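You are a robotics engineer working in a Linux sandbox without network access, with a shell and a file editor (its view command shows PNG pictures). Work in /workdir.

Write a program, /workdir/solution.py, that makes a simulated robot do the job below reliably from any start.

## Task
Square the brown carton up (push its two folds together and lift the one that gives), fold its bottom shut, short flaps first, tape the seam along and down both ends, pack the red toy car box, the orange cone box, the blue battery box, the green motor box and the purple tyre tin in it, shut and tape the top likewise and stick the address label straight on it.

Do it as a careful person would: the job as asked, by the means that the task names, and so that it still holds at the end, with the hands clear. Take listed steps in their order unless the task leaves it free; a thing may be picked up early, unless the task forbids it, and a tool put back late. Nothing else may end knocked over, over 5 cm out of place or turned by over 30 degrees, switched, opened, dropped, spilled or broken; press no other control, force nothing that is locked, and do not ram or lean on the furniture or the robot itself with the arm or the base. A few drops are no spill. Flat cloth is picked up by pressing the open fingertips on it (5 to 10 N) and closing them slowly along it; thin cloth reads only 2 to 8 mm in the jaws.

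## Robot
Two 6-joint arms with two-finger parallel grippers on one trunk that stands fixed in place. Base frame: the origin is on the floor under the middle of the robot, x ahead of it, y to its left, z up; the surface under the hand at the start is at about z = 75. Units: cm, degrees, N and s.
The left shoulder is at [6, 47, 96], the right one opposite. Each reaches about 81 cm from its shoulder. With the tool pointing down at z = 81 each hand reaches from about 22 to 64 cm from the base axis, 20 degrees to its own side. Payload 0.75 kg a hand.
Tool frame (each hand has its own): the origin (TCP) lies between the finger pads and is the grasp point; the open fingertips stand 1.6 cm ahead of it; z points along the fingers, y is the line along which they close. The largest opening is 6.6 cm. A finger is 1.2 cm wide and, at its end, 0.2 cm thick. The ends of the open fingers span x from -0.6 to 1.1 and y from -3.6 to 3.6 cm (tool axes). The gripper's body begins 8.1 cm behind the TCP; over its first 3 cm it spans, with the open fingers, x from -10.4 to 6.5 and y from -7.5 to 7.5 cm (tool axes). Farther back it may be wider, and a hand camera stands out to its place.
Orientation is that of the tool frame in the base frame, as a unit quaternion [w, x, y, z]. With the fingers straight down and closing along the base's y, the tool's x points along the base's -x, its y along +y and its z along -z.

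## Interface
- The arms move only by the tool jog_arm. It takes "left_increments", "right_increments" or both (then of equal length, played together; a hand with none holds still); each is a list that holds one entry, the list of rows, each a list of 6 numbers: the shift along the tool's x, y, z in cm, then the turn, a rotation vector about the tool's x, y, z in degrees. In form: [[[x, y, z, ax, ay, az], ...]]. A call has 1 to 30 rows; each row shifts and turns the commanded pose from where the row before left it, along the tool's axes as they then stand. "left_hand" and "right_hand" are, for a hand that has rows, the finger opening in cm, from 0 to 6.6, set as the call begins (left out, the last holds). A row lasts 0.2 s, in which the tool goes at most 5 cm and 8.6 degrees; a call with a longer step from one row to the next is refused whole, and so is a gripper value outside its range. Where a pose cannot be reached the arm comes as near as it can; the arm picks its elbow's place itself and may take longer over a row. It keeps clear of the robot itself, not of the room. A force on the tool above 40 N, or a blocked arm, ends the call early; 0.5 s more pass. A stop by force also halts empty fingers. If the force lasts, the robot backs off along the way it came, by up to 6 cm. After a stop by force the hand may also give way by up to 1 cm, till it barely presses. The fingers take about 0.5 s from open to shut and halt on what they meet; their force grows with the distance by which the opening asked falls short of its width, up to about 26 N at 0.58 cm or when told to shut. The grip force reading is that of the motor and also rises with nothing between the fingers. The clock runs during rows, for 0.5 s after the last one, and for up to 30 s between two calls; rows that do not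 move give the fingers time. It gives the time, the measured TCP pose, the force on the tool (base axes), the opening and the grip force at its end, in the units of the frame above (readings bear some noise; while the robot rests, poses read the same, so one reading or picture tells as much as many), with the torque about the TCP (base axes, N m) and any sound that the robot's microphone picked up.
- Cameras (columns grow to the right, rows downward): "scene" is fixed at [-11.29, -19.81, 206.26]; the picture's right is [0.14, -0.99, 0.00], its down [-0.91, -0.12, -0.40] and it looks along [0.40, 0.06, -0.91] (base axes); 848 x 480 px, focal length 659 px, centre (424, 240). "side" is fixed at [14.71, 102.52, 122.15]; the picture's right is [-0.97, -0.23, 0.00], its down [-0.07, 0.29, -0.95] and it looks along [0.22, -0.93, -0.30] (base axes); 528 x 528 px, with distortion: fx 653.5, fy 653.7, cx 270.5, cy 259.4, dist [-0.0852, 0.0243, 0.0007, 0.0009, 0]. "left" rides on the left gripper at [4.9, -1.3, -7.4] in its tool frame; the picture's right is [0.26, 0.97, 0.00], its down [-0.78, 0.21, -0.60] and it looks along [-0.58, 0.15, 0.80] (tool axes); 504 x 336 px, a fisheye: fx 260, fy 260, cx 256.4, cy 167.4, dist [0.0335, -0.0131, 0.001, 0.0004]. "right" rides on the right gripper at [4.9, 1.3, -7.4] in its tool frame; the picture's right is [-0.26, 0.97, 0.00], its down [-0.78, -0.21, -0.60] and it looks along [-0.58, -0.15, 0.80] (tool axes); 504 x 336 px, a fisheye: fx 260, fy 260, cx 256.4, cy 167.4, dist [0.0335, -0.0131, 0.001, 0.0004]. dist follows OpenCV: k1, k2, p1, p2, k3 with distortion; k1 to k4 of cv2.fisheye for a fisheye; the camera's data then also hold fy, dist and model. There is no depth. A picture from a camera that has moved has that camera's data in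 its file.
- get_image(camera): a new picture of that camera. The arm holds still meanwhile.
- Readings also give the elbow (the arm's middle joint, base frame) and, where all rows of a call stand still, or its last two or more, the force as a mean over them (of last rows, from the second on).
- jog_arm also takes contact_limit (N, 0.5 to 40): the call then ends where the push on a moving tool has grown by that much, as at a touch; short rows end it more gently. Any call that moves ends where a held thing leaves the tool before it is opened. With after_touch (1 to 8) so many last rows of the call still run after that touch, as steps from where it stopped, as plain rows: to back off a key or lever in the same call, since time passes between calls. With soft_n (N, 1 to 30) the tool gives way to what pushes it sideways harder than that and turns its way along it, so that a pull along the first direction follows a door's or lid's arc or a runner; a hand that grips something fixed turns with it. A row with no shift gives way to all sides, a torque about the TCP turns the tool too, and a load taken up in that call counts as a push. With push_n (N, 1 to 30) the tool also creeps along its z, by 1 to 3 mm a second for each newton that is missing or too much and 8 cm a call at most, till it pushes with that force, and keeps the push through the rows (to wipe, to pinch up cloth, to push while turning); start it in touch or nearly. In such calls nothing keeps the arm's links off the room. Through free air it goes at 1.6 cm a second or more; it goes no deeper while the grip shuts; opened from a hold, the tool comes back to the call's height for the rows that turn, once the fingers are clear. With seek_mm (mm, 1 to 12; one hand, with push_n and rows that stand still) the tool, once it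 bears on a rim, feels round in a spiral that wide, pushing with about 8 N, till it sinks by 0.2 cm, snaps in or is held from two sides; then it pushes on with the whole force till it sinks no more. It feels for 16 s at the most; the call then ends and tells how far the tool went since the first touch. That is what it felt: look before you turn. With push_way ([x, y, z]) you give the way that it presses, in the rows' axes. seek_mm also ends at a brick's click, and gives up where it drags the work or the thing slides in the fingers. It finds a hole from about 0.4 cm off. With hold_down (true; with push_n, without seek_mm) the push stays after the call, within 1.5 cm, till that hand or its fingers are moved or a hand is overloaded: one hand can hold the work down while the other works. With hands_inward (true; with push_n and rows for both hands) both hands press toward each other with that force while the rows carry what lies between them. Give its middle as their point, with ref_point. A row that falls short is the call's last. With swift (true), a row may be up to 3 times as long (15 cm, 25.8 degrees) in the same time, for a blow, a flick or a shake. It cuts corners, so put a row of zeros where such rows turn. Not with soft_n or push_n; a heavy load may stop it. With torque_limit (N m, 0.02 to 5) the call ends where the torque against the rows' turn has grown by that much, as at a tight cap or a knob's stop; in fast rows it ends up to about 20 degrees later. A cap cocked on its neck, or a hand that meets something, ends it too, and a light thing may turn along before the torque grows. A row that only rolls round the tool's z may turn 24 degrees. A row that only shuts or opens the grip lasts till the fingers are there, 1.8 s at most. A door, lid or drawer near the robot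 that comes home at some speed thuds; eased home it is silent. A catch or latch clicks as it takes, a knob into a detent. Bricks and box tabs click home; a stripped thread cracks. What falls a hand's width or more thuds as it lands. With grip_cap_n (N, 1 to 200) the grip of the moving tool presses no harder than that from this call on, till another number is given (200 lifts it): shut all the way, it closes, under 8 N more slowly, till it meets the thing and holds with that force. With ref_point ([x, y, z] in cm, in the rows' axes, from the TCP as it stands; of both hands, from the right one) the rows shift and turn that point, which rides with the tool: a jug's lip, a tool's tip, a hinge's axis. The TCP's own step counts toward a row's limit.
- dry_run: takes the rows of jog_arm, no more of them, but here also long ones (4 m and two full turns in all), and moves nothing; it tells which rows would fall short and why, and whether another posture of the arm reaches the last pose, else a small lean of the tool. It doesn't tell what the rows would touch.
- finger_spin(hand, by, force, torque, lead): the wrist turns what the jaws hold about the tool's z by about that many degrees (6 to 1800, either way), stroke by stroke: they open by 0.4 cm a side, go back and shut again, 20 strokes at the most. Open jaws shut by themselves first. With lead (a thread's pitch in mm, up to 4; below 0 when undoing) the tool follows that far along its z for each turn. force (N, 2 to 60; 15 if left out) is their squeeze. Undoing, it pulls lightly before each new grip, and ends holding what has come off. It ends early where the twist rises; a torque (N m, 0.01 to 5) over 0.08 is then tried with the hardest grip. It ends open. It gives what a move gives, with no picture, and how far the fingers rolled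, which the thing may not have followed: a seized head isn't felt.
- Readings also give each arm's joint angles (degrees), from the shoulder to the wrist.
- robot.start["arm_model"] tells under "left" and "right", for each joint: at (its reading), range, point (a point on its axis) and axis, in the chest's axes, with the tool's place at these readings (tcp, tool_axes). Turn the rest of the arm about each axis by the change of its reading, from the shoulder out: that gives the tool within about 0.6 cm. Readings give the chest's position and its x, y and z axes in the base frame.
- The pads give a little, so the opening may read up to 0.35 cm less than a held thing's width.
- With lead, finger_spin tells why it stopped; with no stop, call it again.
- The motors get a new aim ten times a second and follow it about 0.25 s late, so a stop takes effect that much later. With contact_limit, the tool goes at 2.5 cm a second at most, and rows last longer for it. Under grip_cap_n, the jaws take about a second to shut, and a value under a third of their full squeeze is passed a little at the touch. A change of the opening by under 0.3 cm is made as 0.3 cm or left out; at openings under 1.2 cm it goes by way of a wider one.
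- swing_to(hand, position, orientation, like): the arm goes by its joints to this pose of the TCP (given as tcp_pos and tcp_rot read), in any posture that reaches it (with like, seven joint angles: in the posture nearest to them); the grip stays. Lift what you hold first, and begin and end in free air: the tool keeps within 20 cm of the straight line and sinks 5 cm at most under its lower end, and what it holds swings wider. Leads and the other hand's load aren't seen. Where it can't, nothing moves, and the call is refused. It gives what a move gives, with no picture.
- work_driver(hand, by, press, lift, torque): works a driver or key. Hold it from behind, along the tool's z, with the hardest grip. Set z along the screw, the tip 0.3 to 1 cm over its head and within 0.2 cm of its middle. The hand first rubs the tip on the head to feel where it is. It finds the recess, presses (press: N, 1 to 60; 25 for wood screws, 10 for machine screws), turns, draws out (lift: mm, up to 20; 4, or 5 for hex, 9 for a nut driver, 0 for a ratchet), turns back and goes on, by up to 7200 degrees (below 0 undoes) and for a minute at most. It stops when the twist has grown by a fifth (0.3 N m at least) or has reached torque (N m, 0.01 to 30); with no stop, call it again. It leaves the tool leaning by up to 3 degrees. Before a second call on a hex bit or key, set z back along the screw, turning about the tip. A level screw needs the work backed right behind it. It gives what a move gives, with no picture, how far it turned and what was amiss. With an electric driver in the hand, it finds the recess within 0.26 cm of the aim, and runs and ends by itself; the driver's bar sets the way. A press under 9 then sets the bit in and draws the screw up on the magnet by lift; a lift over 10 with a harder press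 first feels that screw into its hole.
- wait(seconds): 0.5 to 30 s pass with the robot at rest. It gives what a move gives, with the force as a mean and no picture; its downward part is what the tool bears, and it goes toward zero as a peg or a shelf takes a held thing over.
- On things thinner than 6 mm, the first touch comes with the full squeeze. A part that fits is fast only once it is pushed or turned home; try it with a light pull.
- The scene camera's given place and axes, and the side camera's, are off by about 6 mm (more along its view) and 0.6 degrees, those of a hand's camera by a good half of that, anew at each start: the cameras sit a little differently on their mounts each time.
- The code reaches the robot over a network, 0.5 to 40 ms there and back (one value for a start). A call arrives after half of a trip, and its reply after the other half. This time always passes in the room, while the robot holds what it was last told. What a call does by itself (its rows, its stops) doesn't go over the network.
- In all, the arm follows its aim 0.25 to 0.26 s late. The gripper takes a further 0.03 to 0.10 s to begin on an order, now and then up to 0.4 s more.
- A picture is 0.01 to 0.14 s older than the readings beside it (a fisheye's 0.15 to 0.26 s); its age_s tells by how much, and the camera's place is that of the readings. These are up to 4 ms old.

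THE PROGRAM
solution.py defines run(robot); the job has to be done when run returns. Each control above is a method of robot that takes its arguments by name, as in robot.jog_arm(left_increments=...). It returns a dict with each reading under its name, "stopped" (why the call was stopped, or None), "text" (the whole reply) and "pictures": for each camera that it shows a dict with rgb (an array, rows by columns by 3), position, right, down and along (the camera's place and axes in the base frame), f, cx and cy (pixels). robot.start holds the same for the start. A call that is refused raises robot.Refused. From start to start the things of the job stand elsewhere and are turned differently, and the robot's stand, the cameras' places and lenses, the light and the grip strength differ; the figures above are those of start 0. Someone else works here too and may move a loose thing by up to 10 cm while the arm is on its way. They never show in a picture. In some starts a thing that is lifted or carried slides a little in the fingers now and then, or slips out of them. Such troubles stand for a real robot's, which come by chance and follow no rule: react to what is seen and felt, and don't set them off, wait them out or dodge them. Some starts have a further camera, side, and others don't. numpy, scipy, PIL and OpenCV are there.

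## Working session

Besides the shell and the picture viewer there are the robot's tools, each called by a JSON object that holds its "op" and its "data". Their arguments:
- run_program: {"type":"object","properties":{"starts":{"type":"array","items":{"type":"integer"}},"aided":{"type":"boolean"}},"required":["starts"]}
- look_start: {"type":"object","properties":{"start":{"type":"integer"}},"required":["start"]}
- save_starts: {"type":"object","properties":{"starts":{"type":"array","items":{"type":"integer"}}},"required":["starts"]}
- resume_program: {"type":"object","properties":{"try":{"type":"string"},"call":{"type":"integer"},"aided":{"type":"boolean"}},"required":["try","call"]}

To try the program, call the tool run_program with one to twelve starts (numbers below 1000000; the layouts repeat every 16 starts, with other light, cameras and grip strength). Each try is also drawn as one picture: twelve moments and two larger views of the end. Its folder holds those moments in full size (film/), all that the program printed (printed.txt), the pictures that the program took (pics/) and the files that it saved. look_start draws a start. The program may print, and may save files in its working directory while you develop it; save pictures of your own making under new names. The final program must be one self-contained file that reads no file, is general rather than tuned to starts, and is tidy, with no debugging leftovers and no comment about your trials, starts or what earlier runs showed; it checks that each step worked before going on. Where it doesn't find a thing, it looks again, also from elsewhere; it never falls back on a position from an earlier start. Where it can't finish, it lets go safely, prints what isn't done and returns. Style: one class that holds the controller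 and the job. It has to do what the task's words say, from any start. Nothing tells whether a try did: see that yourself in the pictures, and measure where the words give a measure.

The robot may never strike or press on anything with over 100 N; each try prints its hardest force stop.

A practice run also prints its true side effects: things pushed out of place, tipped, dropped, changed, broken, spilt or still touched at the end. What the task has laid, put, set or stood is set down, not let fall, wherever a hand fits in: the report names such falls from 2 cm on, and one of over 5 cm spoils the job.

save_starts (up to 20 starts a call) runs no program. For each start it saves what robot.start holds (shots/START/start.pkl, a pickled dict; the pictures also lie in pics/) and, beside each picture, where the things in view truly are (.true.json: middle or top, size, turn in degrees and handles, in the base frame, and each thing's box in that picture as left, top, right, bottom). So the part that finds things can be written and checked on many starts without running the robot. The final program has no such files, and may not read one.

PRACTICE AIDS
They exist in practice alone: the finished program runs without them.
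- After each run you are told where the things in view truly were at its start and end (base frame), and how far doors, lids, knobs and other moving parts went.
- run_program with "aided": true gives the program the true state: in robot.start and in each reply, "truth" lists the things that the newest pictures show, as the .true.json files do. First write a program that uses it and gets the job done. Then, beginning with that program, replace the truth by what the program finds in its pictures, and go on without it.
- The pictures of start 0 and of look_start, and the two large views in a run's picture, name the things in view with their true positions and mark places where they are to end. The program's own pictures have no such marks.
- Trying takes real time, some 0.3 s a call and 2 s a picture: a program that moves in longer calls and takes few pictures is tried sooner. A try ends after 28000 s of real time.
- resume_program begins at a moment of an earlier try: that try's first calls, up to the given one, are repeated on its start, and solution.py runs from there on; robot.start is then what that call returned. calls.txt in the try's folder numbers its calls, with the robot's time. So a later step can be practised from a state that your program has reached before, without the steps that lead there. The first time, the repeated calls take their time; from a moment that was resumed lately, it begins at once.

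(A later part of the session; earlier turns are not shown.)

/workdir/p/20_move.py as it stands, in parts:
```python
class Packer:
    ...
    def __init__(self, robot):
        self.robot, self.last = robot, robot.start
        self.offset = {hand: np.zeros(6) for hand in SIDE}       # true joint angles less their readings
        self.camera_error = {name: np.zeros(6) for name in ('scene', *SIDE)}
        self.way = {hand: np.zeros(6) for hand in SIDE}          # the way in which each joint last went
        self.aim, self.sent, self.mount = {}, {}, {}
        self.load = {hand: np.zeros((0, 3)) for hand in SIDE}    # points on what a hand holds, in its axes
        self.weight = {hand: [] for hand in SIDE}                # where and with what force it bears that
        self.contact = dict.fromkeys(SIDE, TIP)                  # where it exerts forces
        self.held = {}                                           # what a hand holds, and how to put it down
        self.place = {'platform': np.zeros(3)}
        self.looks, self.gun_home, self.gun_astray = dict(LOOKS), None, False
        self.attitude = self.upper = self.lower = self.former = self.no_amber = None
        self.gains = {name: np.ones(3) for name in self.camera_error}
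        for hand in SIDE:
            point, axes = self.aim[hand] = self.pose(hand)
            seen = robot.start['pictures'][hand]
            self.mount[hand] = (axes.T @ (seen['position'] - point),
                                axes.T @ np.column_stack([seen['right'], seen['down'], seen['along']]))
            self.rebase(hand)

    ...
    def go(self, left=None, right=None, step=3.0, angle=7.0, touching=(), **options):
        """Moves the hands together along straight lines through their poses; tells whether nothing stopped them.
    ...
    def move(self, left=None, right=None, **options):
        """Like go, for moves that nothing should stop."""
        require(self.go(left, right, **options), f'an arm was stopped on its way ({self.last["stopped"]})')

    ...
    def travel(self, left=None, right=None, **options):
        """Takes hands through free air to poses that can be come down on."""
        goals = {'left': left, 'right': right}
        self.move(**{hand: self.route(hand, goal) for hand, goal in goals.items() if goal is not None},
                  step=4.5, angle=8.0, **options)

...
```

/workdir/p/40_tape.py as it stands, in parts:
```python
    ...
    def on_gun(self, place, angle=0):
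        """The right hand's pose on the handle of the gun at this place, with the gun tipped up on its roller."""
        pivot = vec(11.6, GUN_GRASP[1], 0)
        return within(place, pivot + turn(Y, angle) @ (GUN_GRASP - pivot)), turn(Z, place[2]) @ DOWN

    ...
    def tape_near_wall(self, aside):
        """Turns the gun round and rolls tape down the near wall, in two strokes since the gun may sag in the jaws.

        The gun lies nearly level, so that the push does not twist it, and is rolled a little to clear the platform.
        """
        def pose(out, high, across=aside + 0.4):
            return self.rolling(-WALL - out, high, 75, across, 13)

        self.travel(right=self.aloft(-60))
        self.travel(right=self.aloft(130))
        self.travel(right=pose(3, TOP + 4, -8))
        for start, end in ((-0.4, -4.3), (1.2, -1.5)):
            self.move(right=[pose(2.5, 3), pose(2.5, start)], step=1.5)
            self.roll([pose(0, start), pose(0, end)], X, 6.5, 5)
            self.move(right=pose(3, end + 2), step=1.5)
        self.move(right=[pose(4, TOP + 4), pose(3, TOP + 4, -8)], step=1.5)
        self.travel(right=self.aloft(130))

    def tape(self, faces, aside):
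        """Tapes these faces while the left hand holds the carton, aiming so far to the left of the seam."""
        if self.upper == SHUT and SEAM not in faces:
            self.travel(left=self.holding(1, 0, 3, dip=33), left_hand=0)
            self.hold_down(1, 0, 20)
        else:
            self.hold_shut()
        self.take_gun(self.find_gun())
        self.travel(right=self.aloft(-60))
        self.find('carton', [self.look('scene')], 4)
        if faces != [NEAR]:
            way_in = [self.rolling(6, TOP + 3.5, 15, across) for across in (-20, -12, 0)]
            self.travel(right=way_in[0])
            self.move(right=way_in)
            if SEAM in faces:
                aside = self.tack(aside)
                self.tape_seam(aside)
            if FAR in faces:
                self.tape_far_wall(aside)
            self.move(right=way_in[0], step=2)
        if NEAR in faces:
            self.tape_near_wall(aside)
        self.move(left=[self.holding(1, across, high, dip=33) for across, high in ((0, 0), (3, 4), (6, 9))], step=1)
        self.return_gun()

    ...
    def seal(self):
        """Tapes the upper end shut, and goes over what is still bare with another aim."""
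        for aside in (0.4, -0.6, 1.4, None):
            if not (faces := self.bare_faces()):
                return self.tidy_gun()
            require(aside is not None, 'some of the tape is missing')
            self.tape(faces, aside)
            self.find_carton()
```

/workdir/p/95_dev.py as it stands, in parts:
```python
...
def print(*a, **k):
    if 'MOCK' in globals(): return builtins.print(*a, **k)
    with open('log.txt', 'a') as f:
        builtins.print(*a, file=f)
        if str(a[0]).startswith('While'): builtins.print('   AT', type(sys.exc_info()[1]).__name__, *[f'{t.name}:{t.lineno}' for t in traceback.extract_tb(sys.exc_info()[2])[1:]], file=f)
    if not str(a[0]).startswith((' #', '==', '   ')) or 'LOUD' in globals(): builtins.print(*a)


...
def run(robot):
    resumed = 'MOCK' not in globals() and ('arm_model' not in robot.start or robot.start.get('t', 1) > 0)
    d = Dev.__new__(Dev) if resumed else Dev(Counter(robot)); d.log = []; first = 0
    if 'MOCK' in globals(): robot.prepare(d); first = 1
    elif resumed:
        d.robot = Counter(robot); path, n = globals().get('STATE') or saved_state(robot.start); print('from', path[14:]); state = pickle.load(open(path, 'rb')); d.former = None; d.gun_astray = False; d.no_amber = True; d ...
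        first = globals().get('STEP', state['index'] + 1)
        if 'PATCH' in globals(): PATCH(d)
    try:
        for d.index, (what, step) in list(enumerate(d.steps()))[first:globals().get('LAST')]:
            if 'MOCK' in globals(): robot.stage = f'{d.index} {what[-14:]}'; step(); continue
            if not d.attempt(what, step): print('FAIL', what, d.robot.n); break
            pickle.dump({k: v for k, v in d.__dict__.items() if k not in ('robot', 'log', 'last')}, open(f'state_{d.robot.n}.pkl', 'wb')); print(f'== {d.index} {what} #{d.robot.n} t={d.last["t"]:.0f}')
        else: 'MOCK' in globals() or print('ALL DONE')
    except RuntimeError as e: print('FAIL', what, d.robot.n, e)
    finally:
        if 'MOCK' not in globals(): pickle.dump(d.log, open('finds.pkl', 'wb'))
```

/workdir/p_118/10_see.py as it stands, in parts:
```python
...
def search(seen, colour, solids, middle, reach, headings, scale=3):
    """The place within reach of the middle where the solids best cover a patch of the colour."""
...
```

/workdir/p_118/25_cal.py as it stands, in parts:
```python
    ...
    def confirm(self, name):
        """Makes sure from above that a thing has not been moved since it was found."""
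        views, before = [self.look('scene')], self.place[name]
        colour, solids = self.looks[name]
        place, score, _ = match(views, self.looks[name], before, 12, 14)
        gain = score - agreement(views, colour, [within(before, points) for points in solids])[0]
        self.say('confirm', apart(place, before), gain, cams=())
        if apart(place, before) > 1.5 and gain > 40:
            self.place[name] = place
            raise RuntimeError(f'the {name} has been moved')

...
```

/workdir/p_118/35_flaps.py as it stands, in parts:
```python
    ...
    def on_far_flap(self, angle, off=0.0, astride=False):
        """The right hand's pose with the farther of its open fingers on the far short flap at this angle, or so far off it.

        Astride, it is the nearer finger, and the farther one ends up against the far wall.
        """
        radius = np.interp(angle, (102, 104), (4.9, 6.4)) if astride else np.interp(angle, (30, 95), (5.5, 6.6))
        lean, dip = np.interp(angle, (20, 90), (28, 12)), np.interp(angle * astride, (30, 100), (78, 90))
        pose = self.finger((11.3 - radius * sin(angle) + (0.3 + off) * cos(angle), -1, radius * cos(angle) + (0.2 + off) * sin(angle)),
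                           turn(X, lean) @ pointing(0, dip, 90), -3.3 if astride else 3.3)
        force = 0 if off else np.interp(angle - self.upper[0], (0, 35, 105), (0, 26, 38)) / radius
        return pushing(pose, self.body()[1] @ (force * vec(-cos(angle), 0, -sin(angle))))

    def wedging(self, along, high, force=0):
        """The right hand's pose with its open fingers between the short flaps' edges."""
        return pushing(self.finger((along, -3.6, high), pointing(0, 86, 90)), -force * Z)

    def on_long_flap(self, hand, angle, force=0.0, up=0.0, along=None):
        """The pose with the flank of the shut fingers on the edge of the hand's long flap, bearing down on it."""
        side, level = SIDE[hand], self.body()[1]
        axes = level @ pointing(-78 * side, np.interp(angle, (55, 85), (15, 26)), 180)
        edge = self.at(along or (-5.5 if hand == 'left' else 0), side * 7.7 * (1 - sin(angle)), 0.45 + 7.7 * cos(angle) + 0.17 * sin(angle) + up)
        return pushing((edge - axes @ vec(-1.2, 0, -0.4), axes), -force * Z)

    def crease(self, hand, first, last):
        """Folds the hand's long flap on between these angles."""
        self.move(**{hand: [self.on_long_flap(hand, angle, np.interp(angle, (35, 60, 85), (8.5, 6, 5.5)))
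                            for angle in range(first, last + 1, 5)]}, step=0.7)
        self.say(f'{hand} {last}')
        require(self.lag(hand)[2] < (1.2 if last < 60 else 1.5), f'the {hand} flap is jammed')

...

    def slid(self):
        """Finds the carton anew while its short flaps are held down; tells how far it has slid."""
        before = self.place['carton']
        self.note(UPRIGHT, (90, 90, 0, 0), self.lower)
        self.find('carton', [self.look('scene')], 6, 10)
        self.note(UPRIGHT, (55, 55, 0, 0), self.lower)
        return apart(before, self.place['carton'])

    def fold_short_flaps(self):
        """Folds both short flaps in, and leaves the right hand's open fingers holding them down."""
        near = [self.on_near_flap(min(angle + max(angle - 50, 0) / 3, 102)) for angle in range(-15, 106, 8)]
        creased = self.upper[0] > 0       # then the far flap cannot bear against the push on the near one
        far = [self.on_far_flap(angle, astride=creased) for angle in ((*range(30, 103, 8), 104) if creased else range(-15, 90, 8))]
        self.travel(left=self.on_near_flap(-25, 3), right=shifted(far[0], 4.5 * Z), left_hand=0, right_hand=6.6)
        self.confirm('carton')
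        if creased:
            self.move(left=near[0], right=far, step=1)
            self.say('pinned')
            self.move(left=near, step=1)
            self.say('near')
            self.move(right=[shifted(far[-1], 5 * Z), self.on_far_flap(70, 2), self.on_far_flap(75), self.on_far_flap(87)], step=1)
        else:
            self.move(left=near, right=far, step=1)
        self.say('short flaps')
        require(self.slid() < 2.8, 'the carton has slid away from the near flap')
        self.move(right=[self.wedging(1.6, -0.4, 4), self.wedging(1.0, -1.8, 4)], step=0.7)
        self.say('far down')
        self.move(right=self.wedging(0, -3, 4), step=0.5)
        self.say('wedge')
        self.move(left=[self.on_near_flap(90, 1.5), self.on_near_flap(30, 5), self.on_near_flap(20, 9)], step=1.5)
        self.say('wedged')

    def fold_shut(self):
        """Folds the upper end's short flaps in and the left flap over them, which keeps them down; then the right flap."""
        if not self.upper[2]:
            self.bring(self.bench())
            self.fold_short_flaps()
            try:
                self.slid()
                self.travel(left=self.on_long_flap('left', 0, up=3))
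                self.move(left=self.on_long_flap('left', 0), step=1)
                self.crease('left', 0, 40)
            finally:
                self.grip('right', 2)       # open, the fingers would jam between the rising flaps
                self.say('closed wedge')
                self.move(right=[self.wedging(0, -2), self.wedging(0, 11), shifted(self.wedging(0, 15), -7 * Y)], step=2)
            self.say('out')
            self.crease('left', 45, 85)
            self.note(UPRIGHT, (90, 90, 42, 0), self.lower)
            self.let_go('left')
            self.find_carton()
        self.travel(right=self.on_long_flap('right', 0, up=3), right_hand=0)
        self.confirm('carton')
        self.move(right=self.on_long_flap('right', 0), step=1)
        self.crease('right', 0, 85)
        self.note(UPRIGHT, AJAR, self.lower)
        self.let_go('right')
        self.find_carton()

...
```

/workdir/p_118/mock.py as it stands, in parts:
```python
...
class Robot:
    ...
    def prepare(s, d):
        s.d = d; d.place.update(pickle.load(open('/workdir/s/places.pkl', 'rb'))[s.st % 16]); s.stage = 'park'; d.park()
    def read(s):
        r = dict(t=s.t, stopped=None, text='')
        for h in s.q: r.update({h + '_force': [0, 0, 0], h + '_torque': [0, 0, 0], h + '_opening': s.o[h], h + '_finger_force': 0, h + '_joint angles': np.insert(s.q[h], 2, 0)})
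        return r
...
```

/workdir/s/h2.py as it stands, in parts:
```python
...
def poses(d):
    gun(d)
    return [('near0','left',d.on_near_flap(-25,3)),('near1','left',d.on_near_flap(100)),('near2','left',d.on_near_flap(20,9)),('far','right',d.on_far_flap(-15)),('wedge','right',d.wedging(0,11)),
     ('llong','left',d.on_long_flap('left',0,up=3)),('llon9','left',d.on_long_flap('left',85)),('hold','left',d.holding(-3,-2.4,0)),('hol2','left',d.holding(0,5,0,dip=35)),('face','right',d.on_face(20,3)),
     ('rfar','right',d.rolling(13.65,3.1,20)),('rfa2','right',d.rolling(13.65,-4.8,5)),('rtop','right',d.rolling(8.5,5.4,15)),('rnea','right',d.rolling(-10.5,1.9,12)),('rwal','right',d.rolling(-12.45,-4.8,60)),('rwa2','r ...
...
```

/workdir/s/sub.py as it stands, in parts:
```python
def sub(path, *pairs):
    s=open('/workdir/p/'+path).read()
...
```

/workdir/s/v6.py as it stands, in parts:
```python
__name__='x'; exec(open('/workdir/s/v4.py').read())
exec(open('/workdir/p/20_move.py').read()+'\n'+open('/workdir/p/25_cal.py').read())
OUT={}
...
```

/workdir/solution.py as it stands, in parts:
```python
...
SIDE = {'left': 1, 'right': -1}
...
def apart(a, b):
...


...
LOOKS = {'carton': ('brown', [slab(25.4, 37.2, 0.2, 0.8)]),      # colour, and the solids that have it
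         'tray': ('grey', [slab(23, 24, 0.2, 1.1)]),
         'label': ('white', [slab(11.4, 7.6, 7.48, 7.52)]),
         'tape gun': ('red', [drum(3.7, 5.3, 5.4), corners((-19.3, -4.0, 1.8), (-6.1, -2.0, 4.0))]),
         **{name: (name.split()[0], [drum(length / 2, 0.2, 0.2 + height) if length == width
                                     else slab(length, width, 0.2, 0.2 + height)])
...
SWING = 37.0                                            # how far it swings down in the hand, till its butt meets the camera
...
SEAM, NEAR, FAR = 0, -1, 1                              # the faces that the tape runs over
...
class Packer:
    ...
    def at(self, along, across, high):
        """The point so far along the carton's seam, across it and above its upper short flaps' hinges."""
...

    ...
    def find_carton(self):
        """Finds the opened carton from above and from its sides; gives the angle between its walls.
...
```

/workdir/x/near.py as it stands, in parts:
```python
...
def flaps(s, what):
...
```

View /workdir/v/a.png

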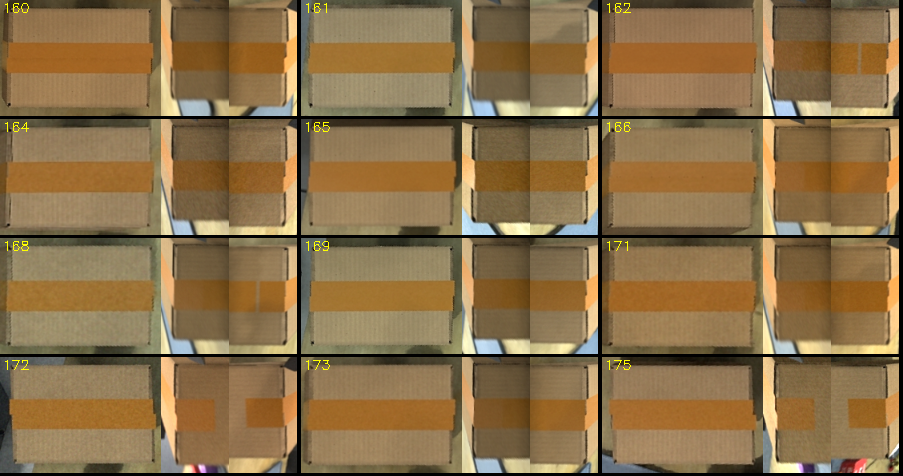

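```bash
cd /workdir; cat > s/g21.py <<'E'
import re,glob,sys
for f in sorted(glob.glob(f'/workdir/runs/{sys.argv[1]}/log.txt')):
    L=open(f).read().split('\n'); cur=[]; tapes=[]; k=0; far=False
    for l in L:
        if l.startswith('== '): k=0
        if ' lifted ' in l: cur=[]; tapes=[]; k+=1; far=False
        m=re.search(r'pressed.*roller\[([^]]*)\] lean \[([^]]*)\] swing ([-0-9.]+) off\[([^]]*)\]',l)
        if m:
            r=list(map(float,m[1].split()))
            if r[0]<-10: cur.append(f"{r[0]:.1f} y{r[1]:+.1f} z{r[2]:+.1f} lean{m[2].split()[1]:>5} sw{m[3]}"); tapes=[]
            else: far=True
        m=re.search(r' tape ([-0-9.]+) ([-0-9.]+)',l)
        if m and cur:
            tapes.append((m[1],m[2]))
            if len(tapes)==3: print(f.split('/')[-2][-3:],k,'F' if far else ' ',' | '.join(cur),'->',*tapes[2]); cur=[]
E
python s/g21.py '118_*'
```

```text
160 1 F -12.2 y+0.8 z-0.7 lean -1.6 sw37.9 -> -0.02 -0.0
160 2   -12.3 y-1.0 z-1.3 lean -5.5 sw35.4 | -12.2 y-1.0 z-0.1 lean -5.5 sw35.7 -> 0.0 1.01
160 3   -12.2 y+0.9 z-1.4 lean -5.6 sw35.7 | -12.3 y+0.5 z-0.2 lean -6.4 sw35.1 -> 0.96 0.98
160 1 F -12.3 y+1.1 z-1.1 lean -1.6 sw38.3 | -11.5 y+1.3 z+1.9 lean -1.1 sw37.7 -> -0.02 0.07
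160 2   -12.3 y-1.2 z-1.6 lean -6.1 sw35.4 | -12.3 y-1.5 z-0.3 lean -6.8 sw34.8 -> -0.03 0.05
160 3   -12.5 y+0.7 z-1.9 lean -6.1 sw35.6 | -12.3 y+0.4 z-0.2 lean -6.7 sw34.6 -> 0.91 0.92
161 1 F -12.4 y+0.7 z-0.8 lean -1.1 sw38.0 -> -0.01 -0.0
161 2   -12.6 y-1.4 z-2.0 lean -5.6 sw35.8 | -12.5 y-1.9 z-0.5 lean -6.8 sw35.1 -> -0.01 0.0
161 3   -12.5 y+0.7 z-2.0 lean -5.6 sw35.8 | -12.5 y-0.1 z-0.8 lean -7.5 sw34.2 -> 0.84 0.9
161 1 F -12.6 y+0.5 z-1.1 lean  -2. sw37.8 | -12.5 y+0.5 z+0.6 lean  -2. sw37.9 -> 0.68 0.71
162 1 F -12.8 y+0.7 z-1.0 lean -1.8 sw37.9 | -11.7 y+0.3 z+1.8 lean -3.2 sw36.7 -> 0.01 1.09
162 2 F -12.6 y+0.7 z-3.1 lean -3.9 sw37.9 | -12.7 y+1.1 z-2.2 lean -2.8 sw39.1 -> 1.07 1.1
162 1 F -13.0 y+2.4 z-1.2 lean  2.3 sw42.0 | -12.1 y+2.4 z+2.0 lean  2.1 sw41.1 -> -0.03 0.0
162 2   -12.8 y-1.2 z-1.9 lean -5.5 sw35.6 | -13.0 y-0.3 z-0.3 lean -2.8 sw38.2 -> 0.47 0.9
164 1 F -12.4 y+1.0 z-0.8 lean  -1. sw38.0 -> -0.02 0.0
164 2   -12.6 y-0.7 z-1.1 lean  -5. sw35.7 | -12.4 y-1.0 z-0.2 lean -5.7 sw35.6 -> 0.77 0.86
164 1 F -12.5 y+0.8 z-1.1 lean -1.1 sw38.4 -> -0.03 0.81
164 2   -12.6 y-1.5 z-2.0 lean -6.1 sw35.3 | -12.7 y-1.9 z-0.6 lean -7.3 sw34.6 -> -0.03 0.64
164 3   -12.6 y+0.4 z-1.7 lean -6.2 sw35.1 | -12.7 y+0.1 z-0.9 lean -7.3 sw34.4 -> 0.64 0.67
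165 1 F -12.6 y+1.5 z-0.8 lean  -1. sw38.6 -> -0.01 0.0
165 2   -12.5 y-0.8 z-1.1 lean -4.9 sw35.7 | -12.6 y-1.1 z-0.2 lean -5.6 sw35.5 -> 0.01 1.0
165 3   -12.5 y+1.1 z-1.5 lean  -5. sw35.6 | -12.5 y+1.1 z-0.3 lean -5.5 sw35.9 -> 0.9 0.97
165 1 F -12.7 y+1.7 z-0.8 lean  0.7 sw39.9 | -11.9 y+1.7 z+1.8 lean  -0. sw38.9 -> -0.01 0.0
165 2   -12.6 y-0.3 z-1.5 lean  -4. sw36.6 | -12.4 y-0.7 z-0.1 lean -4.8 sw35.9 -> 0.83 0.86
166 1 F -12.6 y+1.8 z-0.8 lean  1.1 sw40.6 -> -0.02 0.01
166 2   -12.7 y-1.7 z-1.4 lean -6.9 sw33.9 | -12.8 y-1.8 z-0.2 lean -7.5 sw34.1 -> -0.01 0.01
166 3   -12.6 y+1.0 z-1.2 lean -5.6 sw35.0 | -12.6 y+0.5 z+0.5 lean -6.9 sw34.2 -> 0.74 0.87
166 1 F -12.7 y+2.2 z-2.9 lean -2.2 sw38.5 | -12.6 y+2.6 z-1.4 lean -0.4 sw40.8 -> -0.02 -0.01
166 2   -12.7 y-0.1 z-1.7 lean -5.4 sw35.7 | -12.6 y-0.6 z-0.3 lean -6.7 sw34.7 -> 0.55 0.62
168 1 F -13.2 y+1.0 z-1.2 lean -2.1 sw38.0 | -13.0 y+1.1 z+0.6 lean -1.7 sw38.4 -> 0.9 0.95
168 1 F -13.3 y+2.0 z-1.0 lean  1.5 sw41.1 | -13.3 y+1.4 z+0.3 lean -0.3 sw39.4 -> 0.42 0.79
169 1 F -12.2 y+2.1 z+0.8 lean  3.2 sw40.9 -> -0.01 0.76
169 2   -12.6 y-2.1 z-1.5 lean -6.8 sw34.5 | -12.6 y-2.8 z-0.1 lean -8.2 sw33.0 -> -0.01 0.75
169 3   -12.6 y+0.1 z-1.6 lean -6.4 sw34.5 | -12.6 y-1.1 z-0.5 lean -9.2 sw32.6 -> 0.75 0.78
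169 1 F -12.5 y+0.1 z-0.0 lean -2.5 sw36.3 -> 0.7 0.72
171 1 F -12.9 y+1.5 z-1.3 lean -1.5 sw37.9 | -11.5 y+2.5 z+1.8 lean  0.1 sw39.1 -> -0.02 0.0
171 2   -12.9 y-1.7 z-1.4 lean -7.3 sw33.3 | -12.9 y-1.3 z-0.2 lean -6.1 sw34.7 -> -0.01 0.0
171 3   -12.8 y+0.2 z-1.4 lean -7.3 sw33.2 | -12.9 y+0.6 z-0.0 lean -6.6 sw34.1 -> 1.08 1.11
171 1 F -13.0 y+0.8 z-1.4 lean -3.4 sw36.3 | -13.1 y+0.5 z-1.0 lean -4.2 sw36.6 -> 0.97 1.01
172 1 F -13.5 y-3.1 z-0.6 lean-11.6 sw29.6 -> -0.01 0.01
172 2 F -12.6 y-2.8 z-1.8 lean  -9. sw33.0 | -12.7 y-3.9 z-0.7 lean -12. sw29.9 -> -0.01 0.01
172 3 F -12.6 y+0.4 z-2.0 lean  -6. sw35.7 | -12.6 y-1.3 z-1.1 lean-10.8 sw31.4 -> -0.01 0.64
172 4   -12.4 y-1.1 z-1.6 lean -7.1 sw34.4 | -12.5 y-2.6 z-0.6 lean-11.5 sw30.3 -> 0.73 0.8
173 1 F -12.4 y+0.8 z-0.6 lean -1.5 sw37.8 -> 0.77 0.83
173 1 F -12.5 y+1.8 z+0.4 lean  0.5 sw39.0 | -11.7 y+0.5 z+1.8 lean -2.7 sw36.7 -> 0.71 0.75
175 1 F -12.2 y+2.0 z+0.3 lean  1.3 sw40.4 -> 0.85 0.89
```

```bash
cd /workdir; grep -h " confirm " runs/11[0-8]_*/log.txt | awk '$3>1.5 && $4>14{printf "%s/%d ", $3, $4}'; echo; grep -n "confirm(" p/*.py | cut -c1-80; cat p/45_pack.py p/50_label.py; sed -n 1252p runs/118_start166/solution.py
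```

```text
10.92/35 15.74/36 2.54/26 7.19/23 11.8/17 9.84/47 9.65/50 9.3/45 
p/25_cal.py:23:    def confirm(self, name):
p/33_carry.py:33:        self.confirm('carton')
p/33_carry.py:70:        self.confirm('carton')
p/35_flaps.py:60:        self.confirm('carton')
p/35_flaps.py:98:        self.confirm('carton')
p/35_flaps.py:119:        self.confirm('carton')
p/45_pack.py:96:        self.confirm('carton')

    # ------------------------------------------------------------ packing

    def on_thing(self, name, place, dip, up=0.0, back=0.0, tilt=0.0):
        """The pose round a thing at this place, or so far above and behind; the hand points along the place's heading.

        With a tilt, hand and thing lean about one of the thing's lower edges.
        """
        (_, width, height), (middle, level) = GOODS[name], spot(place)
        edge, axes = -np.sign(tilt) * width / 2 * Y, level @ turn(X, tilt) @ pointing(0, dip)
        point = edge + turn(X, tilt) @ (vec(3.3 - abs(SLOTS[name][1]), 0, height - 0.3) - edge)
        return middle + level @ point + up * Z - back * axes[:, 2], axes

    def ease(self, hand, name, place, dip):
        """How well the hand can come down round a thing at this place; negative where it cannot."""
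        poses = [self.on_thing(name, place, dip, *off) for off in ((0, 0), (1, 10), (8, 0))]
        free = min(leeway(hand, pose) for pose in poses) - 10
        if free < -10:
            return -99
        points = np.vstack([hand_points(pose, min(GOODS[name][1] + 1.6, 6.6)) for pose in poses])
        return min(free, 12, 8 * self.room(points, name, 'tray'))

    def grasps(self, name, place, hands, dips):
        """Ways to take up a thing at this place, as ease, hand, place and dip, the best first."""
        length, width, _ = GOODS[name]
        places = [place + (0, 0, turned) for turned in range(0, 360, 30 if length == width else 180)]
        return sorted(((self.ease(hand, name, place, dip) - dip / 100, hand, place, dip)
                       for place in places for hand in hands for dip in dips), key=lambda grasp: -grasp[0])

    def holds(self, hand):
        return 2.3 < self.opening(hand) < 6.3

    def pick(self, name, hands, dips):
        """Takes a thing up by its sides, in the best of these ways; gives the hand and its dip."""
        width, before = GOODS[name][1], vec(0, 0, 0)
        for _ in range(4):
            _, hand, place, dip = self.grasps(name, self.place[name], hands, dips)[0]
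            self.travel(**{hand: self.on_thing(name, place, dip, 1, 10), hand + '_hand': 6.6})
            if apart(place, before) < 0.8:
                break
            before = place
            self.seek(name, [self.look(hand), self.look('scene')])
        place = max((place + turn(Z, place[2]) @ (side * Y) for side in (0, -0.5, 0.5)),
                    key=lambda place: min(self.ease(hand, name, place, dip), 3))
        self.move(**{hand: self.on_thing(name, place, dip, 0.5, 3.5), hand + '_hand': min(width + 1.8, 6.6)}, step=2)
        self.move(**{hand: self.on_thing(name, place, dip)}, step=1, touching=[hand], contact_limit=22)
        require(self.lag(hand)[2] < 1, f'the fingers do not get round the {name}')
        self.grip(hand, 0, touching=[hand], grip_cap_n=200)
        self.say('gripped', name, hand, dip, place, self.opening(hand))
        require(self.holds(hand), f'the {name} is not between the fingers')
        point, axes = self.on_thing(name, place, dip)
        self.load[hand] = (within(place, LOOKS[name][1][0]) - point) @ axes
        self.held[hand] = name, lambda: self.put_by(hand, name, dip)
        del self.place[name]
        self.move(**{hand: self.on_thing(name, place, dip, 6)}, step=1.5)
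        return hand, dip

    def put(self, hand, name, place, dip, start, over, tilt=0.0):
        """Feels down from a height over a place till the thing rests on what is there, lets it go and rises so high."""
        pose = self.on_thing(name, place, dip, start, tilt=tilt)
        self.move(**{hand: pose}, step=1.5)
        sunk = self.touch(hand, pose, most=start + 1.2, needed=False, firm=0.7)
        self.say('down', name, self.opening(hand), start - sunk)
        require(self.holds(hand), f'the {name} has slipped')
        self.grip(hand, min(self.opening(hand) + 1.2, 6.6), touching=[hand])
        self.load[hand], self.place[name] = np.zeros((0, 3)), place
        del self.held[hand]
        self.move(**{hand: [self.on_thing(name, place, dip, up, tilt=tilt) for up in (6, over)]}, step=2)

    def put_by(self, hand, name, dip):
        """Sets the thing down on the table, at a place from which the right hand can take it to the carton."""
        def merit(place):
            worst = min(8 * self.room(within(place, block((-4.5, -4, 0.5), (4.5, 4, 0.5))), 'platform'), self.ease(hand, name, place, dip))
            if worst > 0:
                worst = min(worst, max(self.ease('right', name, place + (0, 0, turned), 61) for turned in (0, 180)))
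            return min(worst, 9) - 0.1 * apart(place, middle)

        edge = self.place['table'][0]
        middle = vec(max(38, edge + 8), self.place['carton'][1] + 20)
        place = max((vec(*(middle + (x, y)), angle) for x in (-8, -4, 0, 4, 8) for y in (-4, -1, 2, 5) for angle in range(0, 360, 30)
                     if middle[0] + x > edge + 6), key=merit)
        self.say('relay', place, merit(place), cams=())
        self.travel(**{hand: self.on_thing(name, place, dip, 7)})
        self.put(hand, name, place, dip, 2, 7)

    def stow(self, name):
        """Takes a thing to its slot in the carton; the hand leans so that its body keeps clear of the end walls."""
        self.find_carton()
        self.bring(self.berth())
        self.park('left')
        self.pick(name, ['right'], [61])
        along, across = SLOTS[name]
        slot = vec(*self.at(along, across, 0)[:2], self.place['carton'][2] + 90 * np.sign(across))
        tilt = -6 * np.sign(along * across) * max(abs(along) - 2.8, 0)
        self.travel(right=self.on_thing(name, slot, 61, 20.5, tilt=tilt))
        self.confirm('carton')
        self.put('right', name, slot, 61, 5, 20.5, tilt)
        self.travel(right=self.vantage('right', self.at(0, 0, -8), Z, 32), right_hand=6.6)
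        self.seek(name, [self.look('right')], 8, 30)

    def pack(self, name):
        """Puts a thing in the carton with the right hand; where that cannot get at it, it is first set beside the carton."""
        self.park()
        overview = self.look('scene')
        overview['clear'] *= unhidden(overview, [within(self.place['tape gun'], points) for points in BULK['tape gun']])
        for other in GOODS.keys() & self.place.keys() - {name}:
            self.find(other, [overview])
        self.seek(name, [overview], 12, 90)
        if not self.over_carton(self.place[name]):
            if self.grasps(name, self.place[name], ['right'], [61])[0][0] < 3:
                hand, dip = self.pick(name, SIDE, (61, 75, 90))
                self.put_by(hand, name, dip)
            self.stow(name)
        require(self.over_carton(self.place[name]), f'the {name} is not in the carton')
        del self.place[name]

    # ------------------------------------------------------------ the label

    def pinching(self, place, along, high, dip, back=0.0):
        """The left hand's pose, so far behind a point over a label's place, for a label that dips away from it."""
        axes = spot(place)[1] @ turn(Y, dip) @ pointing(-13, 0, 90)
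        return tip_at(within(place, (along, 0, high)) - back * axes[:, 2], axes)

    def take_label(self):
        """Pinches the label's overhang and peels it off the feeder."""
        self.seek('label', [self.look('scene')])
        place = self.place['label']
        self.travel(left=shifted(self.pinching(place, -4.4, 7.9, 18, 6), 3 * Z), left_hand=3.2)
        self.move(left=[self.pinching(place, -4.4, 7.9, 18, back) for back in (4, 0)], step=1)
        self.grip('left', 0, touching=['left'], grip_cap_n=200)
        self.say('pinched', self.opening('left'))
        self.move(left=[self.pinching(place, along, high, dip) for along, high, dip in
                        ((-4.3, 9.4, 20), (-4, 12, 22), (-2.8, 16, 20), (-3.5, 19.5, 15))], step=0.7)

    def sight_label(self, place, along, high):
        """Where the label would come to lie that the hand holds over this place."""
        def model(at):
            return [within(at, [(along + x, y, high + z) for x, z in ends for y in (-3.8, 3.8)])
                    for ends in zip(curve(at[3]), curve(at[3])[1:])]

        def curve(droop):
            dips = 15 + droop * vec(0, 0.6, 0.9, 1)
            return np.cumsum([(-1.3 * cos(15), 1.3 * sin(15)), *zip(2.85 * cos(dips), -2.85 * sin(dips))], axis=0)

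        seen = self.look('scene')
        at, _, share = fit([seen], 'white', model, np.append(place, 25), vec(0.5, 0.5, 3, 5))
        self.say('label', at, at[:3] - place, share)
        require(share > 0.5, 'the label is not in the hand')
        return at[:3]

    def dabbing(self, place, along, across, up=0.0):
        """The right hand's pose with its fingertips pressing on the label at this place, or so far above."""
        pose = tip_at(within(place, (along, across, 10.8 + up)), spot(place)[1] @ pointing(85, 65, 180))
        return pushing(pose, (0 if up else -9) * Z)

    def lay_label(self):
        """Lays the label along the seam, its far end first, and presses it on before letting it go."""
        self.find('carton', [self.look('scene')])
        goal = vec(*self.at(0, 2.5, 0)[:2], self.place['carton'][2])
        self.move(left=self.pinching(goal, -3.4, 19.5, 15))
        place = 2 * goal - self.sight_label(goal, -3.4, 19.5)
        self.move(left=self.pinching(place, -3.4, 19.5, 15))
        self.travel(right=self.dabbing(goal, 3, -14, 6), right_hand=1.8)
        self.move(left=[self.pinching(place, *where) for where in ((-3.4, 16, 15), (-3.7, 14.5, 15), (-4.1, 13, 15), (-4.2, 12.2, 18))],
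                  step=0.5)
        self.say('laid', self.label_truth(), cams=())
        self.move(right=[self.dabbing(goal, 3.9, 0, 3), self.dabbing(goal, 3.9, 0, 0.5), self.dabbing(goal, 3.9, 0),
                         self.dabbing(goal, 3.9, 0, 1.5), self.dabbing(goal, 1, 0, 1.5), self.dabbing(goal, 1, 0)], step=1)
        self.say('pinned', self.label_truth(), cams=())
        self.move(left=[self.pinching(place, -4.2, 12.5, 18)] * 4, left_hand=1.3)
        self.say('opened', self.label_truth(), cams=())
        self.move(left=[self.pinching(place, -7, 12.5, 18), self.pinching(place, -9, 14, 18, 2)], step=0.5)
        self.say('left', self.label_truth(), cams=())
        self.move(right=self.dabbing(goal, 1, 0, 3), step=1)

    def label_on_carton(self):
        """The label's place on the carton's top, or None."""
        self.park()
        views = [self.look('scene')]
        self.find('carton', views)
        place, _, share = match(views, ('white', [slab(11.4, 7.6, 10.7, 10.9)]), self.place['carton'], 6, 35)
        self.say('on carton', place, place - self.place['carton'], share, self.label_truth(), cams=())
        return place if share > 0.6 and self.over_carton(place) else None

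    def stick_label(self):
        """Sticks the label on the carton's top and presses it down all over."""
        if self.label_on_carton() is None:
            self.take_label()
            self.lay_label()
        place = self.label_on_carton()
        require(place is not None, 'the label is not on the carton')
        self.travel(right=self.dabbing(place, 0, 0, 3), right_hand=1.8)
        for along, across in [(along, across) for along in (0, -3.9, 3.9) for across in (0, -2.6, 2.6)]:
            self.move(right=[self.dabbing(place, along, across, up) for up in (2.2, 0, 0, 0, 2.2)], step=1)
        place = self.label_on_carton()
        require(place is not None and abs(place[2] - self.place['carton'][2]) < 8, 'the label is not straight on the carton')
        self.move(right=[self.on_gun(self.gun_home, angle) for angle in np.linspace(SWING, 0, 8)], step=1, touching=['right'])
```

```bash
cd /workdir; for d in runs/118_*; do echo -n "$(basename $d | sed s/118_start//): "; awk '/== 10 /{t=1} t&&/short flaps/{s=$0; getline; a=$0} t&&/far down/{w=$0} t&&/wedged/{getline; b=$0} t&&/left 85/{print s, a, "|", w, "|", b; exit}' $d/log.txt | sed -E 's/#[0-9]+ found carton \[[^]]*\] ([0-9.]+) C\[[^]]*\]/\1/g; s/#[0-9]+//g; s/ (bb|fb|lb|rb|bt|ft|lw|rw)=-?[0-9]+//g; s/t[89][0-9]//g; s/ +/ /g; s/\[ /[/g; s/(flaps|down) l\[[^]]*\]//g' | cut -c1-200; done; echo; for d in runs/118_*; do echo -n "$(basename $d | sed s/118_start//): "; awk '/== 2 /{t=1; print sq} / square /{sq=$3" "$4" "$5} t&&/ near l/{n=$0} t&&/short flaps/{s=$0; getline; a=$0} t&&/far down/{print n, s, a, "|", $0; exit}' $d/log.txt | tr '\n' ' '| sed -E 's/#[0-9]+ found carton//g; s/#[0-9]+//g; s/ (bb|fb|lt|rt|bt|ft|lw|rw)=-?[0-9]+//g; s/t[89][0-9]//g; s/ +/ /g; s/\[ /[/g; s/(flaps|down) l\[[^]]*\]//g; s/(near l\[[^]]*\])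 r\[[^]]*\]/\1/' | cut -c1-200; echo; done | grep .
```

```text
160:  short  r[-0.3 -0.4 -0.6] 0.3 -6.0 lt=106 rt=98 | far  r[-0.2 -0.2 -0.3] | 1.0 -8.0 lt=111 rt=107
161:  short  r[-0. -0.2 -0.5] 0.3 -6.0 lt=105 rt=98 | far  r[-0. -0. -0.2] | 0.7 -7.0 lt=109 rt=108
162:  short  r[0.1 -0.2 -0.4] 0.5 -8.0 lt=101 rt=95 | far  r[0.1 -0.2 -0.2] | 0.4 -9.0 lt=106 rt=113
164:  short  r[0. -0.3 -0.5] 0.4 -7.0 lt=108 rt=96 | far  r[0. -0.1 -0.2] | 0.1 -8.0 lt=112 rt=107
165:  short  r[0. -0.4 -0.3] 0.6 -8.0 lt=101 rt=94 | far  r[-0.1 -0.4 -0.4] | 1.0 -11.0 lt=107 rt=113
166:  short  r[-0.1 -0.2 -0.4] 0.6 -10.0 lt=101 rt=94 | far  r[-0.1 -0.2 -0.2] | 0.7 -14.0 lt=107 rt=111
168:  short  r[0. -0.1 -0.6] 0.2 -7.0 lt=104 rt=96 | far  r[-0.1 0.1 -0.4] | 0.5 -9.0 lt=109 rt=110
169:  short  r[0.4 -0.4 0. ] 0.7 -8.0 lt=108 rt=93 | far  r[-0. -0.1 -0.4] | 1.0 -13.0 lt=112 rt=111
171:  short  r[0.3 -0.3 -0.1] 0.2 -7.0 lt=110 rt=91 | far  r[-0.1 -0. -0.2] | 0.3 -9.0 lt=112 rt=104
172: 173:  short  r[-0.2 -0.2 -0.6] 0.4 -9.0 lt=106 rt=97 | far  r[-0.1 -0. -0.4] | 0.3 -10.0 lt=110 rt=109
175: 
160: [41.5 -16.2 near l[-0.5 -0.5 1.4] short  r[-0.1 -0.5 -0.6] [41.7 -15.7 -7.5] 0.5 C[43.6, -8.2, 87.6] 173.0 lb=92 rb=84 | far  r[0.1 -0.2 -0.1] 
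161: [40.9 -11.9 near l[-0.2 -0. 1. ] short  r[-0. -0.2 -0.8] [41.2 -11.5 -7. ] 0.5 C[42.7, -3.7, 87.6] 173.0 lb=94 rb=92 | far  r[-0. -0. -0.5] 
162: [39.7 -12. near l[-0.7 -0.6 1.8] short  r[0.5 -0.4 -0.1] [42. -11.8 -7.5] 2.4 C[41.6, -3.7, 87.6] 173.0 lb=87 rb=75 | far  r[-0.1 -0.1 -0.4] 
164: [40.6 -12.1 near l[-0.1 -0.1 0.6] short  r[0. -0.2 -0.4] [40.8 -11.4 -9.1] 0.7 C[42.5, -3.9, 87.6] 171.0 lb=91 rb=104 | far  r[0.1 -0.1 -0.2] 
165: [41.1 -12.3 near l[-0.5 -0.5 1.2] short  r[-0.3 -0.4 -0.9] [41.2 -11.7 -8.2] 0.6 C[43.0, -3.9, 87.6] 171.0 lb=94 rb=85 | far  r[0.1 -0.4 -0.6] 
166: [41.1 -12.1 near l[-0. 0. 0.4] short  r[-0.1 -0.2 -0.8] [41.3 -11.6 -8.7] 0.5 C[42.9, -3.9, 87.6] 172.0 lb=94 rb=101 | far  r[-0.1 -0. -0.7] 
168: [39.2 -12.1 near l[-0.1 -0.2 0.7] short  r[-0.3 -0.3 -0.4] [39.4 -11.6 -9. ] 0.6 C[40.4, -3.6, 87.6] 172.0 lb=89 rb=96 | far  r[-0.1 -0.2 -0.2] 
169: [41.3 -12. near l[-0.2 -0.3 1.3] short  r[-0.1 -0.2 -0.6] [41.4 -11.1 -11.3] 0.8 C[43.4, -4.2, 87.6] 168.0 lb=93 rb=85 | far  r[0.2 -0.2 -0.4] 
171: [38.3 -12. near l[-0.1 -0.1 0.8] short  r[-0.1 -0.3 -0.6] [38.5 -11.4 -9.7] 0.6 C[39.8, -4.4, 87.6] 170.0 lb=91 rb=108 | far  r[0.1 -0.1 -0.3] 
172: [43.6 -12.1 near l[-0.6 -0.7 1.7] short  r[0.5 -0.6 0.3] [44.2 -11.7 -9. ] 0.7 C[46.0, -4.4, 87.6] 171.0 lb=83 rb=65 | far  r[0.3 -0.2 0.4] 
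173: [41.2 -12.2 near l[-0.2 -0.2 0.7] short  r[-0. -0.1 -0.6] [41.4 -11.6 -8.1] 0.6 C[43.2, -4.4, 87.6] 171.0 lb=92 rb=98 | far  r[-0. -0.1 -0.3] 
175: [41.1 -15.4 near l[-0.2 -0.1 1. ] short  r[-0.1 -0.3 -0.5] [41.5 -14.1 -9.9] 1.4 C[43.4, -6.8, 87.6] 170.0 lb=93 rb=97 | far  r[-0.1 -0.3 -0.4] 
```

```bash
cd /workdir; cat > /tmp/e.py <<'E'
exec(open('s/sub.py').read())
sub('25_cal.py', ("if apart(place, before) > 1.5 and gain > 40:", "if apart(place, before) > 1.5 and gain > 20 + 10 * apart(place, before):"))
sub('35_flaps.py',
 ("""        radius = np.interp(angle, (102, 104), (4.9, 6.4)) if astride else np.interp(angle, (30, 95), (5.5, 6.6))
""", """        radius = (np.interp(angle, (102, 104), (4.9, 6.4)) if astride
                  else np.interp(angle, (30, 95), (5.5, 5.7 if self.upper[0] else 6.6)))
"""),
 ("self.move(right=[self.wedging(1.6, -0.4, 4), self.wedging(1.0, -1.8, 4)], step=0.7)",
  "self.move(right=[self.wedging(2.3, -0.5, 5), self.wedging(2, -1.5, 5), self.wedging(1, -1.8, 4)], step=0.7)"),
 ("def on_long_flap(self, hand, angle, force=0.0, up=0.0, along=None):", "def on_long_flap(self, hand, angle, force=0.0, up=0.0, along=None, dip=15):"),
 ("np.interp(angle, (55, 85), (15, 26)), 180)", "np.interp(angle, (55, 85), (dip, 26)), 180)"),
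 ("edge = self.at(along or (-5.5 if hand == 'left' else 0), side", "if along is None:\n            along = -5.5 if hand == 'left' else 0\n        edge = self.at(along, side"),
 ("""    def slid(self):""", '''    def spread_long_flaps(self):
        """Bends both long flaps outward, since one that leans in blocks the short flaps."""
        def hooking(*stations):
            return {hand: [self.on_long_flap(hand, angle, force, up, 0, 58) for angle, force, up in stations] for hand in SIDE}

        self.travel(**{hand: poses[0] for hand, poses in hooking((16, 0, 4)).items()}, left_hand=0, right_hand=0)
        self.move(**hooking((16, 0, 0), (0, 0, 0), (-19, 3, 0), (-19, 3, 0), (0, 0, 1), (5, 0, 4)), step=0.5)
        self.find_carton()

    def slid(self):'''),
 ("""            self.fold_short_flaps()
""", """            if self.jammed:
                self.spread_long_flaps()
            jammed_before, self.jammed = self.jammed, True
            self.fold_short_flaps()
"""),
 ("""            self.crease('left', 45, 85)
""", """            self.crease('left', 45, 55)
            self.crease('left', 60, 85)
            self.jammed = jammed_before
"""))
sub('20_move.py', ("self.looks, self.gun_home, self.gun_astray = dict(LOOKS), None, False\n",
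  "self.looks, self.gun_home, self.gun_astray = dict(LOOKS), None, False\n        self.jammed = False                                      # whether a fold has gone wrong, which may bend flaps\n"))
sub('40_tape.py',
 ("""        self.move(right=[self.on_gun(self.gun_home, angle) for angle in np.linspace(SWING, 0, 8)], step=1, touching=['right'])
""", """        laying = [self.on_gun(self.gun_home, angle) for angle in np.linspace(SWING, 0, 8)]
        self.move(right=laying[:-2], step=1, touching=['right'])
        self.go(right=laying[-2:], step=0.7, touching=['right'], contact_limit=22)
"""),
 ("((-0.4, -4.3), (1.2, -1.5))", "((-0.6, -4.4), (0.8, -1.5))"),
 ("            self.tape_near_wall(aside)\n", "            self.tape_near_wall(aside - 1.1 * (FAR in faces))     # the far wall swings the gun in the jaws\n"),
 ("for aside in (0.4, -0.6, 1.4, None):", "for aside in (0.4, 1.0, -0.4, 1.6, None):"))
sub('95_dev.py', ("    if 'MOCK' in globals(): robot.prepare(d); first = 1\n", "    if not resumed and 'FORCE' in globals(): FORCE(d)\n    if 'MOCK' in globals(): robot.prepare(d); first = 1\n"),
  ("d.gun_astray = False;", "d.gun_astray = d.jammed = False;"))
E
python /tmp/e.py; cat p/b; V=1 p/b; echo 'def FORCE(d): d.jammed = True' >> solution.py; time N=10 python p/mock.py 0 3 12 7 2>&1 | tail -30
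```

```text
#!/bin/bash
# b [STEP] : build the dev solution
cd /workdir; cat p/[0-9][0-9]_*.py > solution.py; echo "VERBOSE = ${V:-1}" >> solution.py
[ -n "$1" ] && echo "STEP = $1" >> solution.py
python -m pyflakes solution.py 2>/dev/null | grep -v "STEP"; true
0 FAIL folding its bottom shut 51 the left hand cannot reach [ 41. -12. 105.]
3 FAIL folding its bottom shut 51 the left hand cannot reach [ 42.  -8. 105.]
12 FAIL folding its bottom shut 51 the left hand cannot reach [ 44.  -8. 105.]
7 FAIL folding its bottom shut 52 the left hand cannot reach [ 42.  -8. 105.]
park           lim=((19.6,r,4,12),7) arms=((12.2,12),12) room=((14.1,l,12,tabl),7) speed=((-6.1,r,12),7)
1  the carton up lim=((11.5,l,5,975),7) arms=((8.1,972),3) room=((0.0,r,905,top),7) speed=((-10.0,l,1711),12)
2 standing it up lim=((27.4,r,2,1010),0) arms=((19.2,1016),0) room=((1.1,r,1012,plat),0) speed=((-11.3,r,1016),0)
time 101
real	0m7.329s
user	0m13.778s
sys	0m0.169s
```

```bash
cd /workdir; python - <<'E'
exec(open('s/sub.py').read())
sub('35_flaps.py', ("            if self.jammed:\n", "            if self.jammed and not self.upper[0]:\n"))
E
V=1 p/b; echo 'def FORCE(d): d.jammed = True' >> solution.py; time N=10 python p/mock.py 2>&1 | tail -30
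```

```text
0 FAIL folding its top shut 391 the left hand cannot reach [ 41. -12.  97.]
15 FAIL folding its top shut 389 the left hand cannot reach [ 42. -11.  97.]
4 ing its bottom lim=((6.2,r,5,1436),12) arms=((2.4,1390),1) room=((-3.8,r,1260,tabl),15) speed=((-13.8,r,1411),12)
5 urning it over lim=((8.3,r,5,1013),0) arms=((14.6,1057),12) room=((0.6,r,1013,plat),2) speed=((-11.5,r,1010),0)
6 ng the red box lim=((5.3,r,4,1538),0) arms=((16.6,1588),0) room=((0.1,l,1546,labe),9) speed=((-12.9,r,1597),11)
7 the orange box lim=((16.3,l,1,1584),9) arms=((15.7,1588),0) room=((0.4,l,1584,top),0) speed=((-11.4,l,1583),8)
8 g the blue box lim=((14.9,l,1,1584),12) arms=((15.7,1588),0) room=((0.0,l,1545,tabl),12) speed=((-10.9,r,1595),1)
9  the green box lim=((12.3,r,4,1598),12) arms=((15.5,1588),15) room=((0.6,l,1584,top),15) speed=((-10.7,r,1538),12)
10 the purple tin lim=((14.7,r,1,1546),13) arms=((18.0,1588),15) room=((1.4,l,1555,top),7) speed=((-11.2,r,1538),6)
11 g its top shut lim=((14.8,l,2,1129),12) arms=((0.8,1114),8) room=((2.5,l,1155,plat),11) speed=((-11.8,l,1146),12)
12 taping its top lim=((13.4,r,2,1424),12) arms=((2.5,1390),1) room=((-3.7,r,1260,tabl),13) speed=((-14.5,r,1420),12)
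13 g the label on lim=((15.1,l,3,1630),7) arms=((1.4,1663),12) room=((0.6,l,1632,tabl),7) speed=((-10.0,l,1628),2)
time 1108
real	3m36.654s
user	7m3.907s
sys	0m0.140s
```

```bash
cd /workdir; python - <<'E'
exec(open('s/sub.py').read())
sub('35_flaps.py', ("angle, force, up, 0, 58)", "angle, force, up, 0, 45)"), ("(0, 0, 0), (-19, 3, 0), (-19, 3, 0)", "(0, 2, 0), (-19, 4, 0), (-19, 4, 0)"))
E
V=1 p/b; echo 'def FORCE(d): d.jammed = True' >> solution.py; time N=10 python p/mock.py 0 15 8 2>&1 | grep -E "FAIL|^11"; cat p/mock.py | head -30
```

```text
11 g its top shut lim=((15.2,l,1,1155),0) arms=((0.8,1114),8) room=((3.2,l,1155,plat),8) speed=((-11.6,l,1146),8)
"""mock.py [-v] [starts]: ideal kinematics, no world; per stage: least joint leeway, arm gap, room to things"""
import pickle, sys, os, collections
from scipy.spatial import cKDTree
import numpy as np
class Robot:
    def __init__(s, start, g):
        s.g = g; s.Refused = OSError; s.st = start; s.start = pickle.load(open(f'/workdir/shots/{start % 16}/start.pkl', 'rb')); s.t = 0; s.stage = ''
        s.q = {h: np.delete(g['vec'](*s.start[h + '_joint angles']), 2) for h in g['SIDE']}
        s.c = {h: g['forward'](h, s.q[h] + g['lead'](h, s.q[h], 0)) for h in s.q}; s.o = {h: 6.6 for h in s.q}; s.w = {h: 0 for h in s.q}
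        s.worst = collections.defaultdict(lambda: dict(lim=(99,), arms=(99,), room=(99,), speed=(99,)))
    def prepare(s, d):
        s.d = d; d.place.update(pickle.load(open('/workdir/s/places.pkl', 'rb'))[s.st % 16]); s.stage = 'park'; d.park()
    def read(s):
        r = dict(t=s.t, stopped=None, text='')
        for h in s.q: r.update({h + '_force': [0, 0, 0], h + '_torque': [0, 0, 0], h + '_opening': s.o[h], h + '_finger_force': 0, h + '_joint angles': np.insert(s.q[h], 2, 0)})
        return r
    def note(s, k, v, *a):
        if v < s.worst[s.stage][k][0]: s.worst[s.stage][k] = (round(float(v), 1), *a)
    def pts(s, h):
        pose, J, _ = s.g['links'](h, s.q[h]); return np.vstack([s.g['hand_points'](pose, s.o[h]), s.d.load[h] @ pose[1].T + pose[0]]), np.vstack([np.linspace(J[1], J[2], 12), np.linspace(J[2], J[3], 12)])
    def jog_arm(s, **k):
        g = s.g; n = max(len(k.get(h + '_increments', [[]])[0]) for h in s.q); assert 1 <= n <= 30
        for h in s.q: s.o[h] = k.get(h + '_hand', s.o[h])
        ln = next(f.f_lineno for f in iter(lambda f=[sys._getframe()]: f.__setitem__(0, f[0].f_back) or f[0], None) if f.f_code.co_name not in ('f', 'send', 'go', 'move', 'travel', 'grip', 'touch', 'put', 'park', 'stand_back', '_touch', '<lambda>'))
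        for i in range(n if k.get('contact_limit', 99) > 20 else (n + 1) // 2):
            for h in s.q:
                if h + '_increments' not in k: continue
                r = np.array(k[h + '_increments'][0][i]); assert np.linalg.norm(r[:3]) <= 5 and np.linalg.norm(r[3:]) <= 8.6
                p, R = s.c[h]; s.c[h] = (p + R @ r[:3], R @ g['spin'](r[3:])); q = g['inverse'](h, s.c[h])
                if q is None: s.note('lim', -99, h[0], ln); continue
real	0m52.421s
user	1m15.895s
sys	0m0.078s
```

```bash
cd /workdir; sed -n 1114p solution.py; V=1 p/b; cat >> solution.py <<'E'
TRIES = 4
def FORCE(d): d.jammed = int(abs(d.last['left_tcp_pos'][0]) * 100) % 2 == 0
E
python -m pyflakes solution.py; cp -r p p_119
```

```text
        self.move(**{hand: [self.on_long_flap(hand, angle, np.interp(angle, (35, 60, 85), (8.5, 6, 5.5)))
python3.13: No module named pyflakes
```

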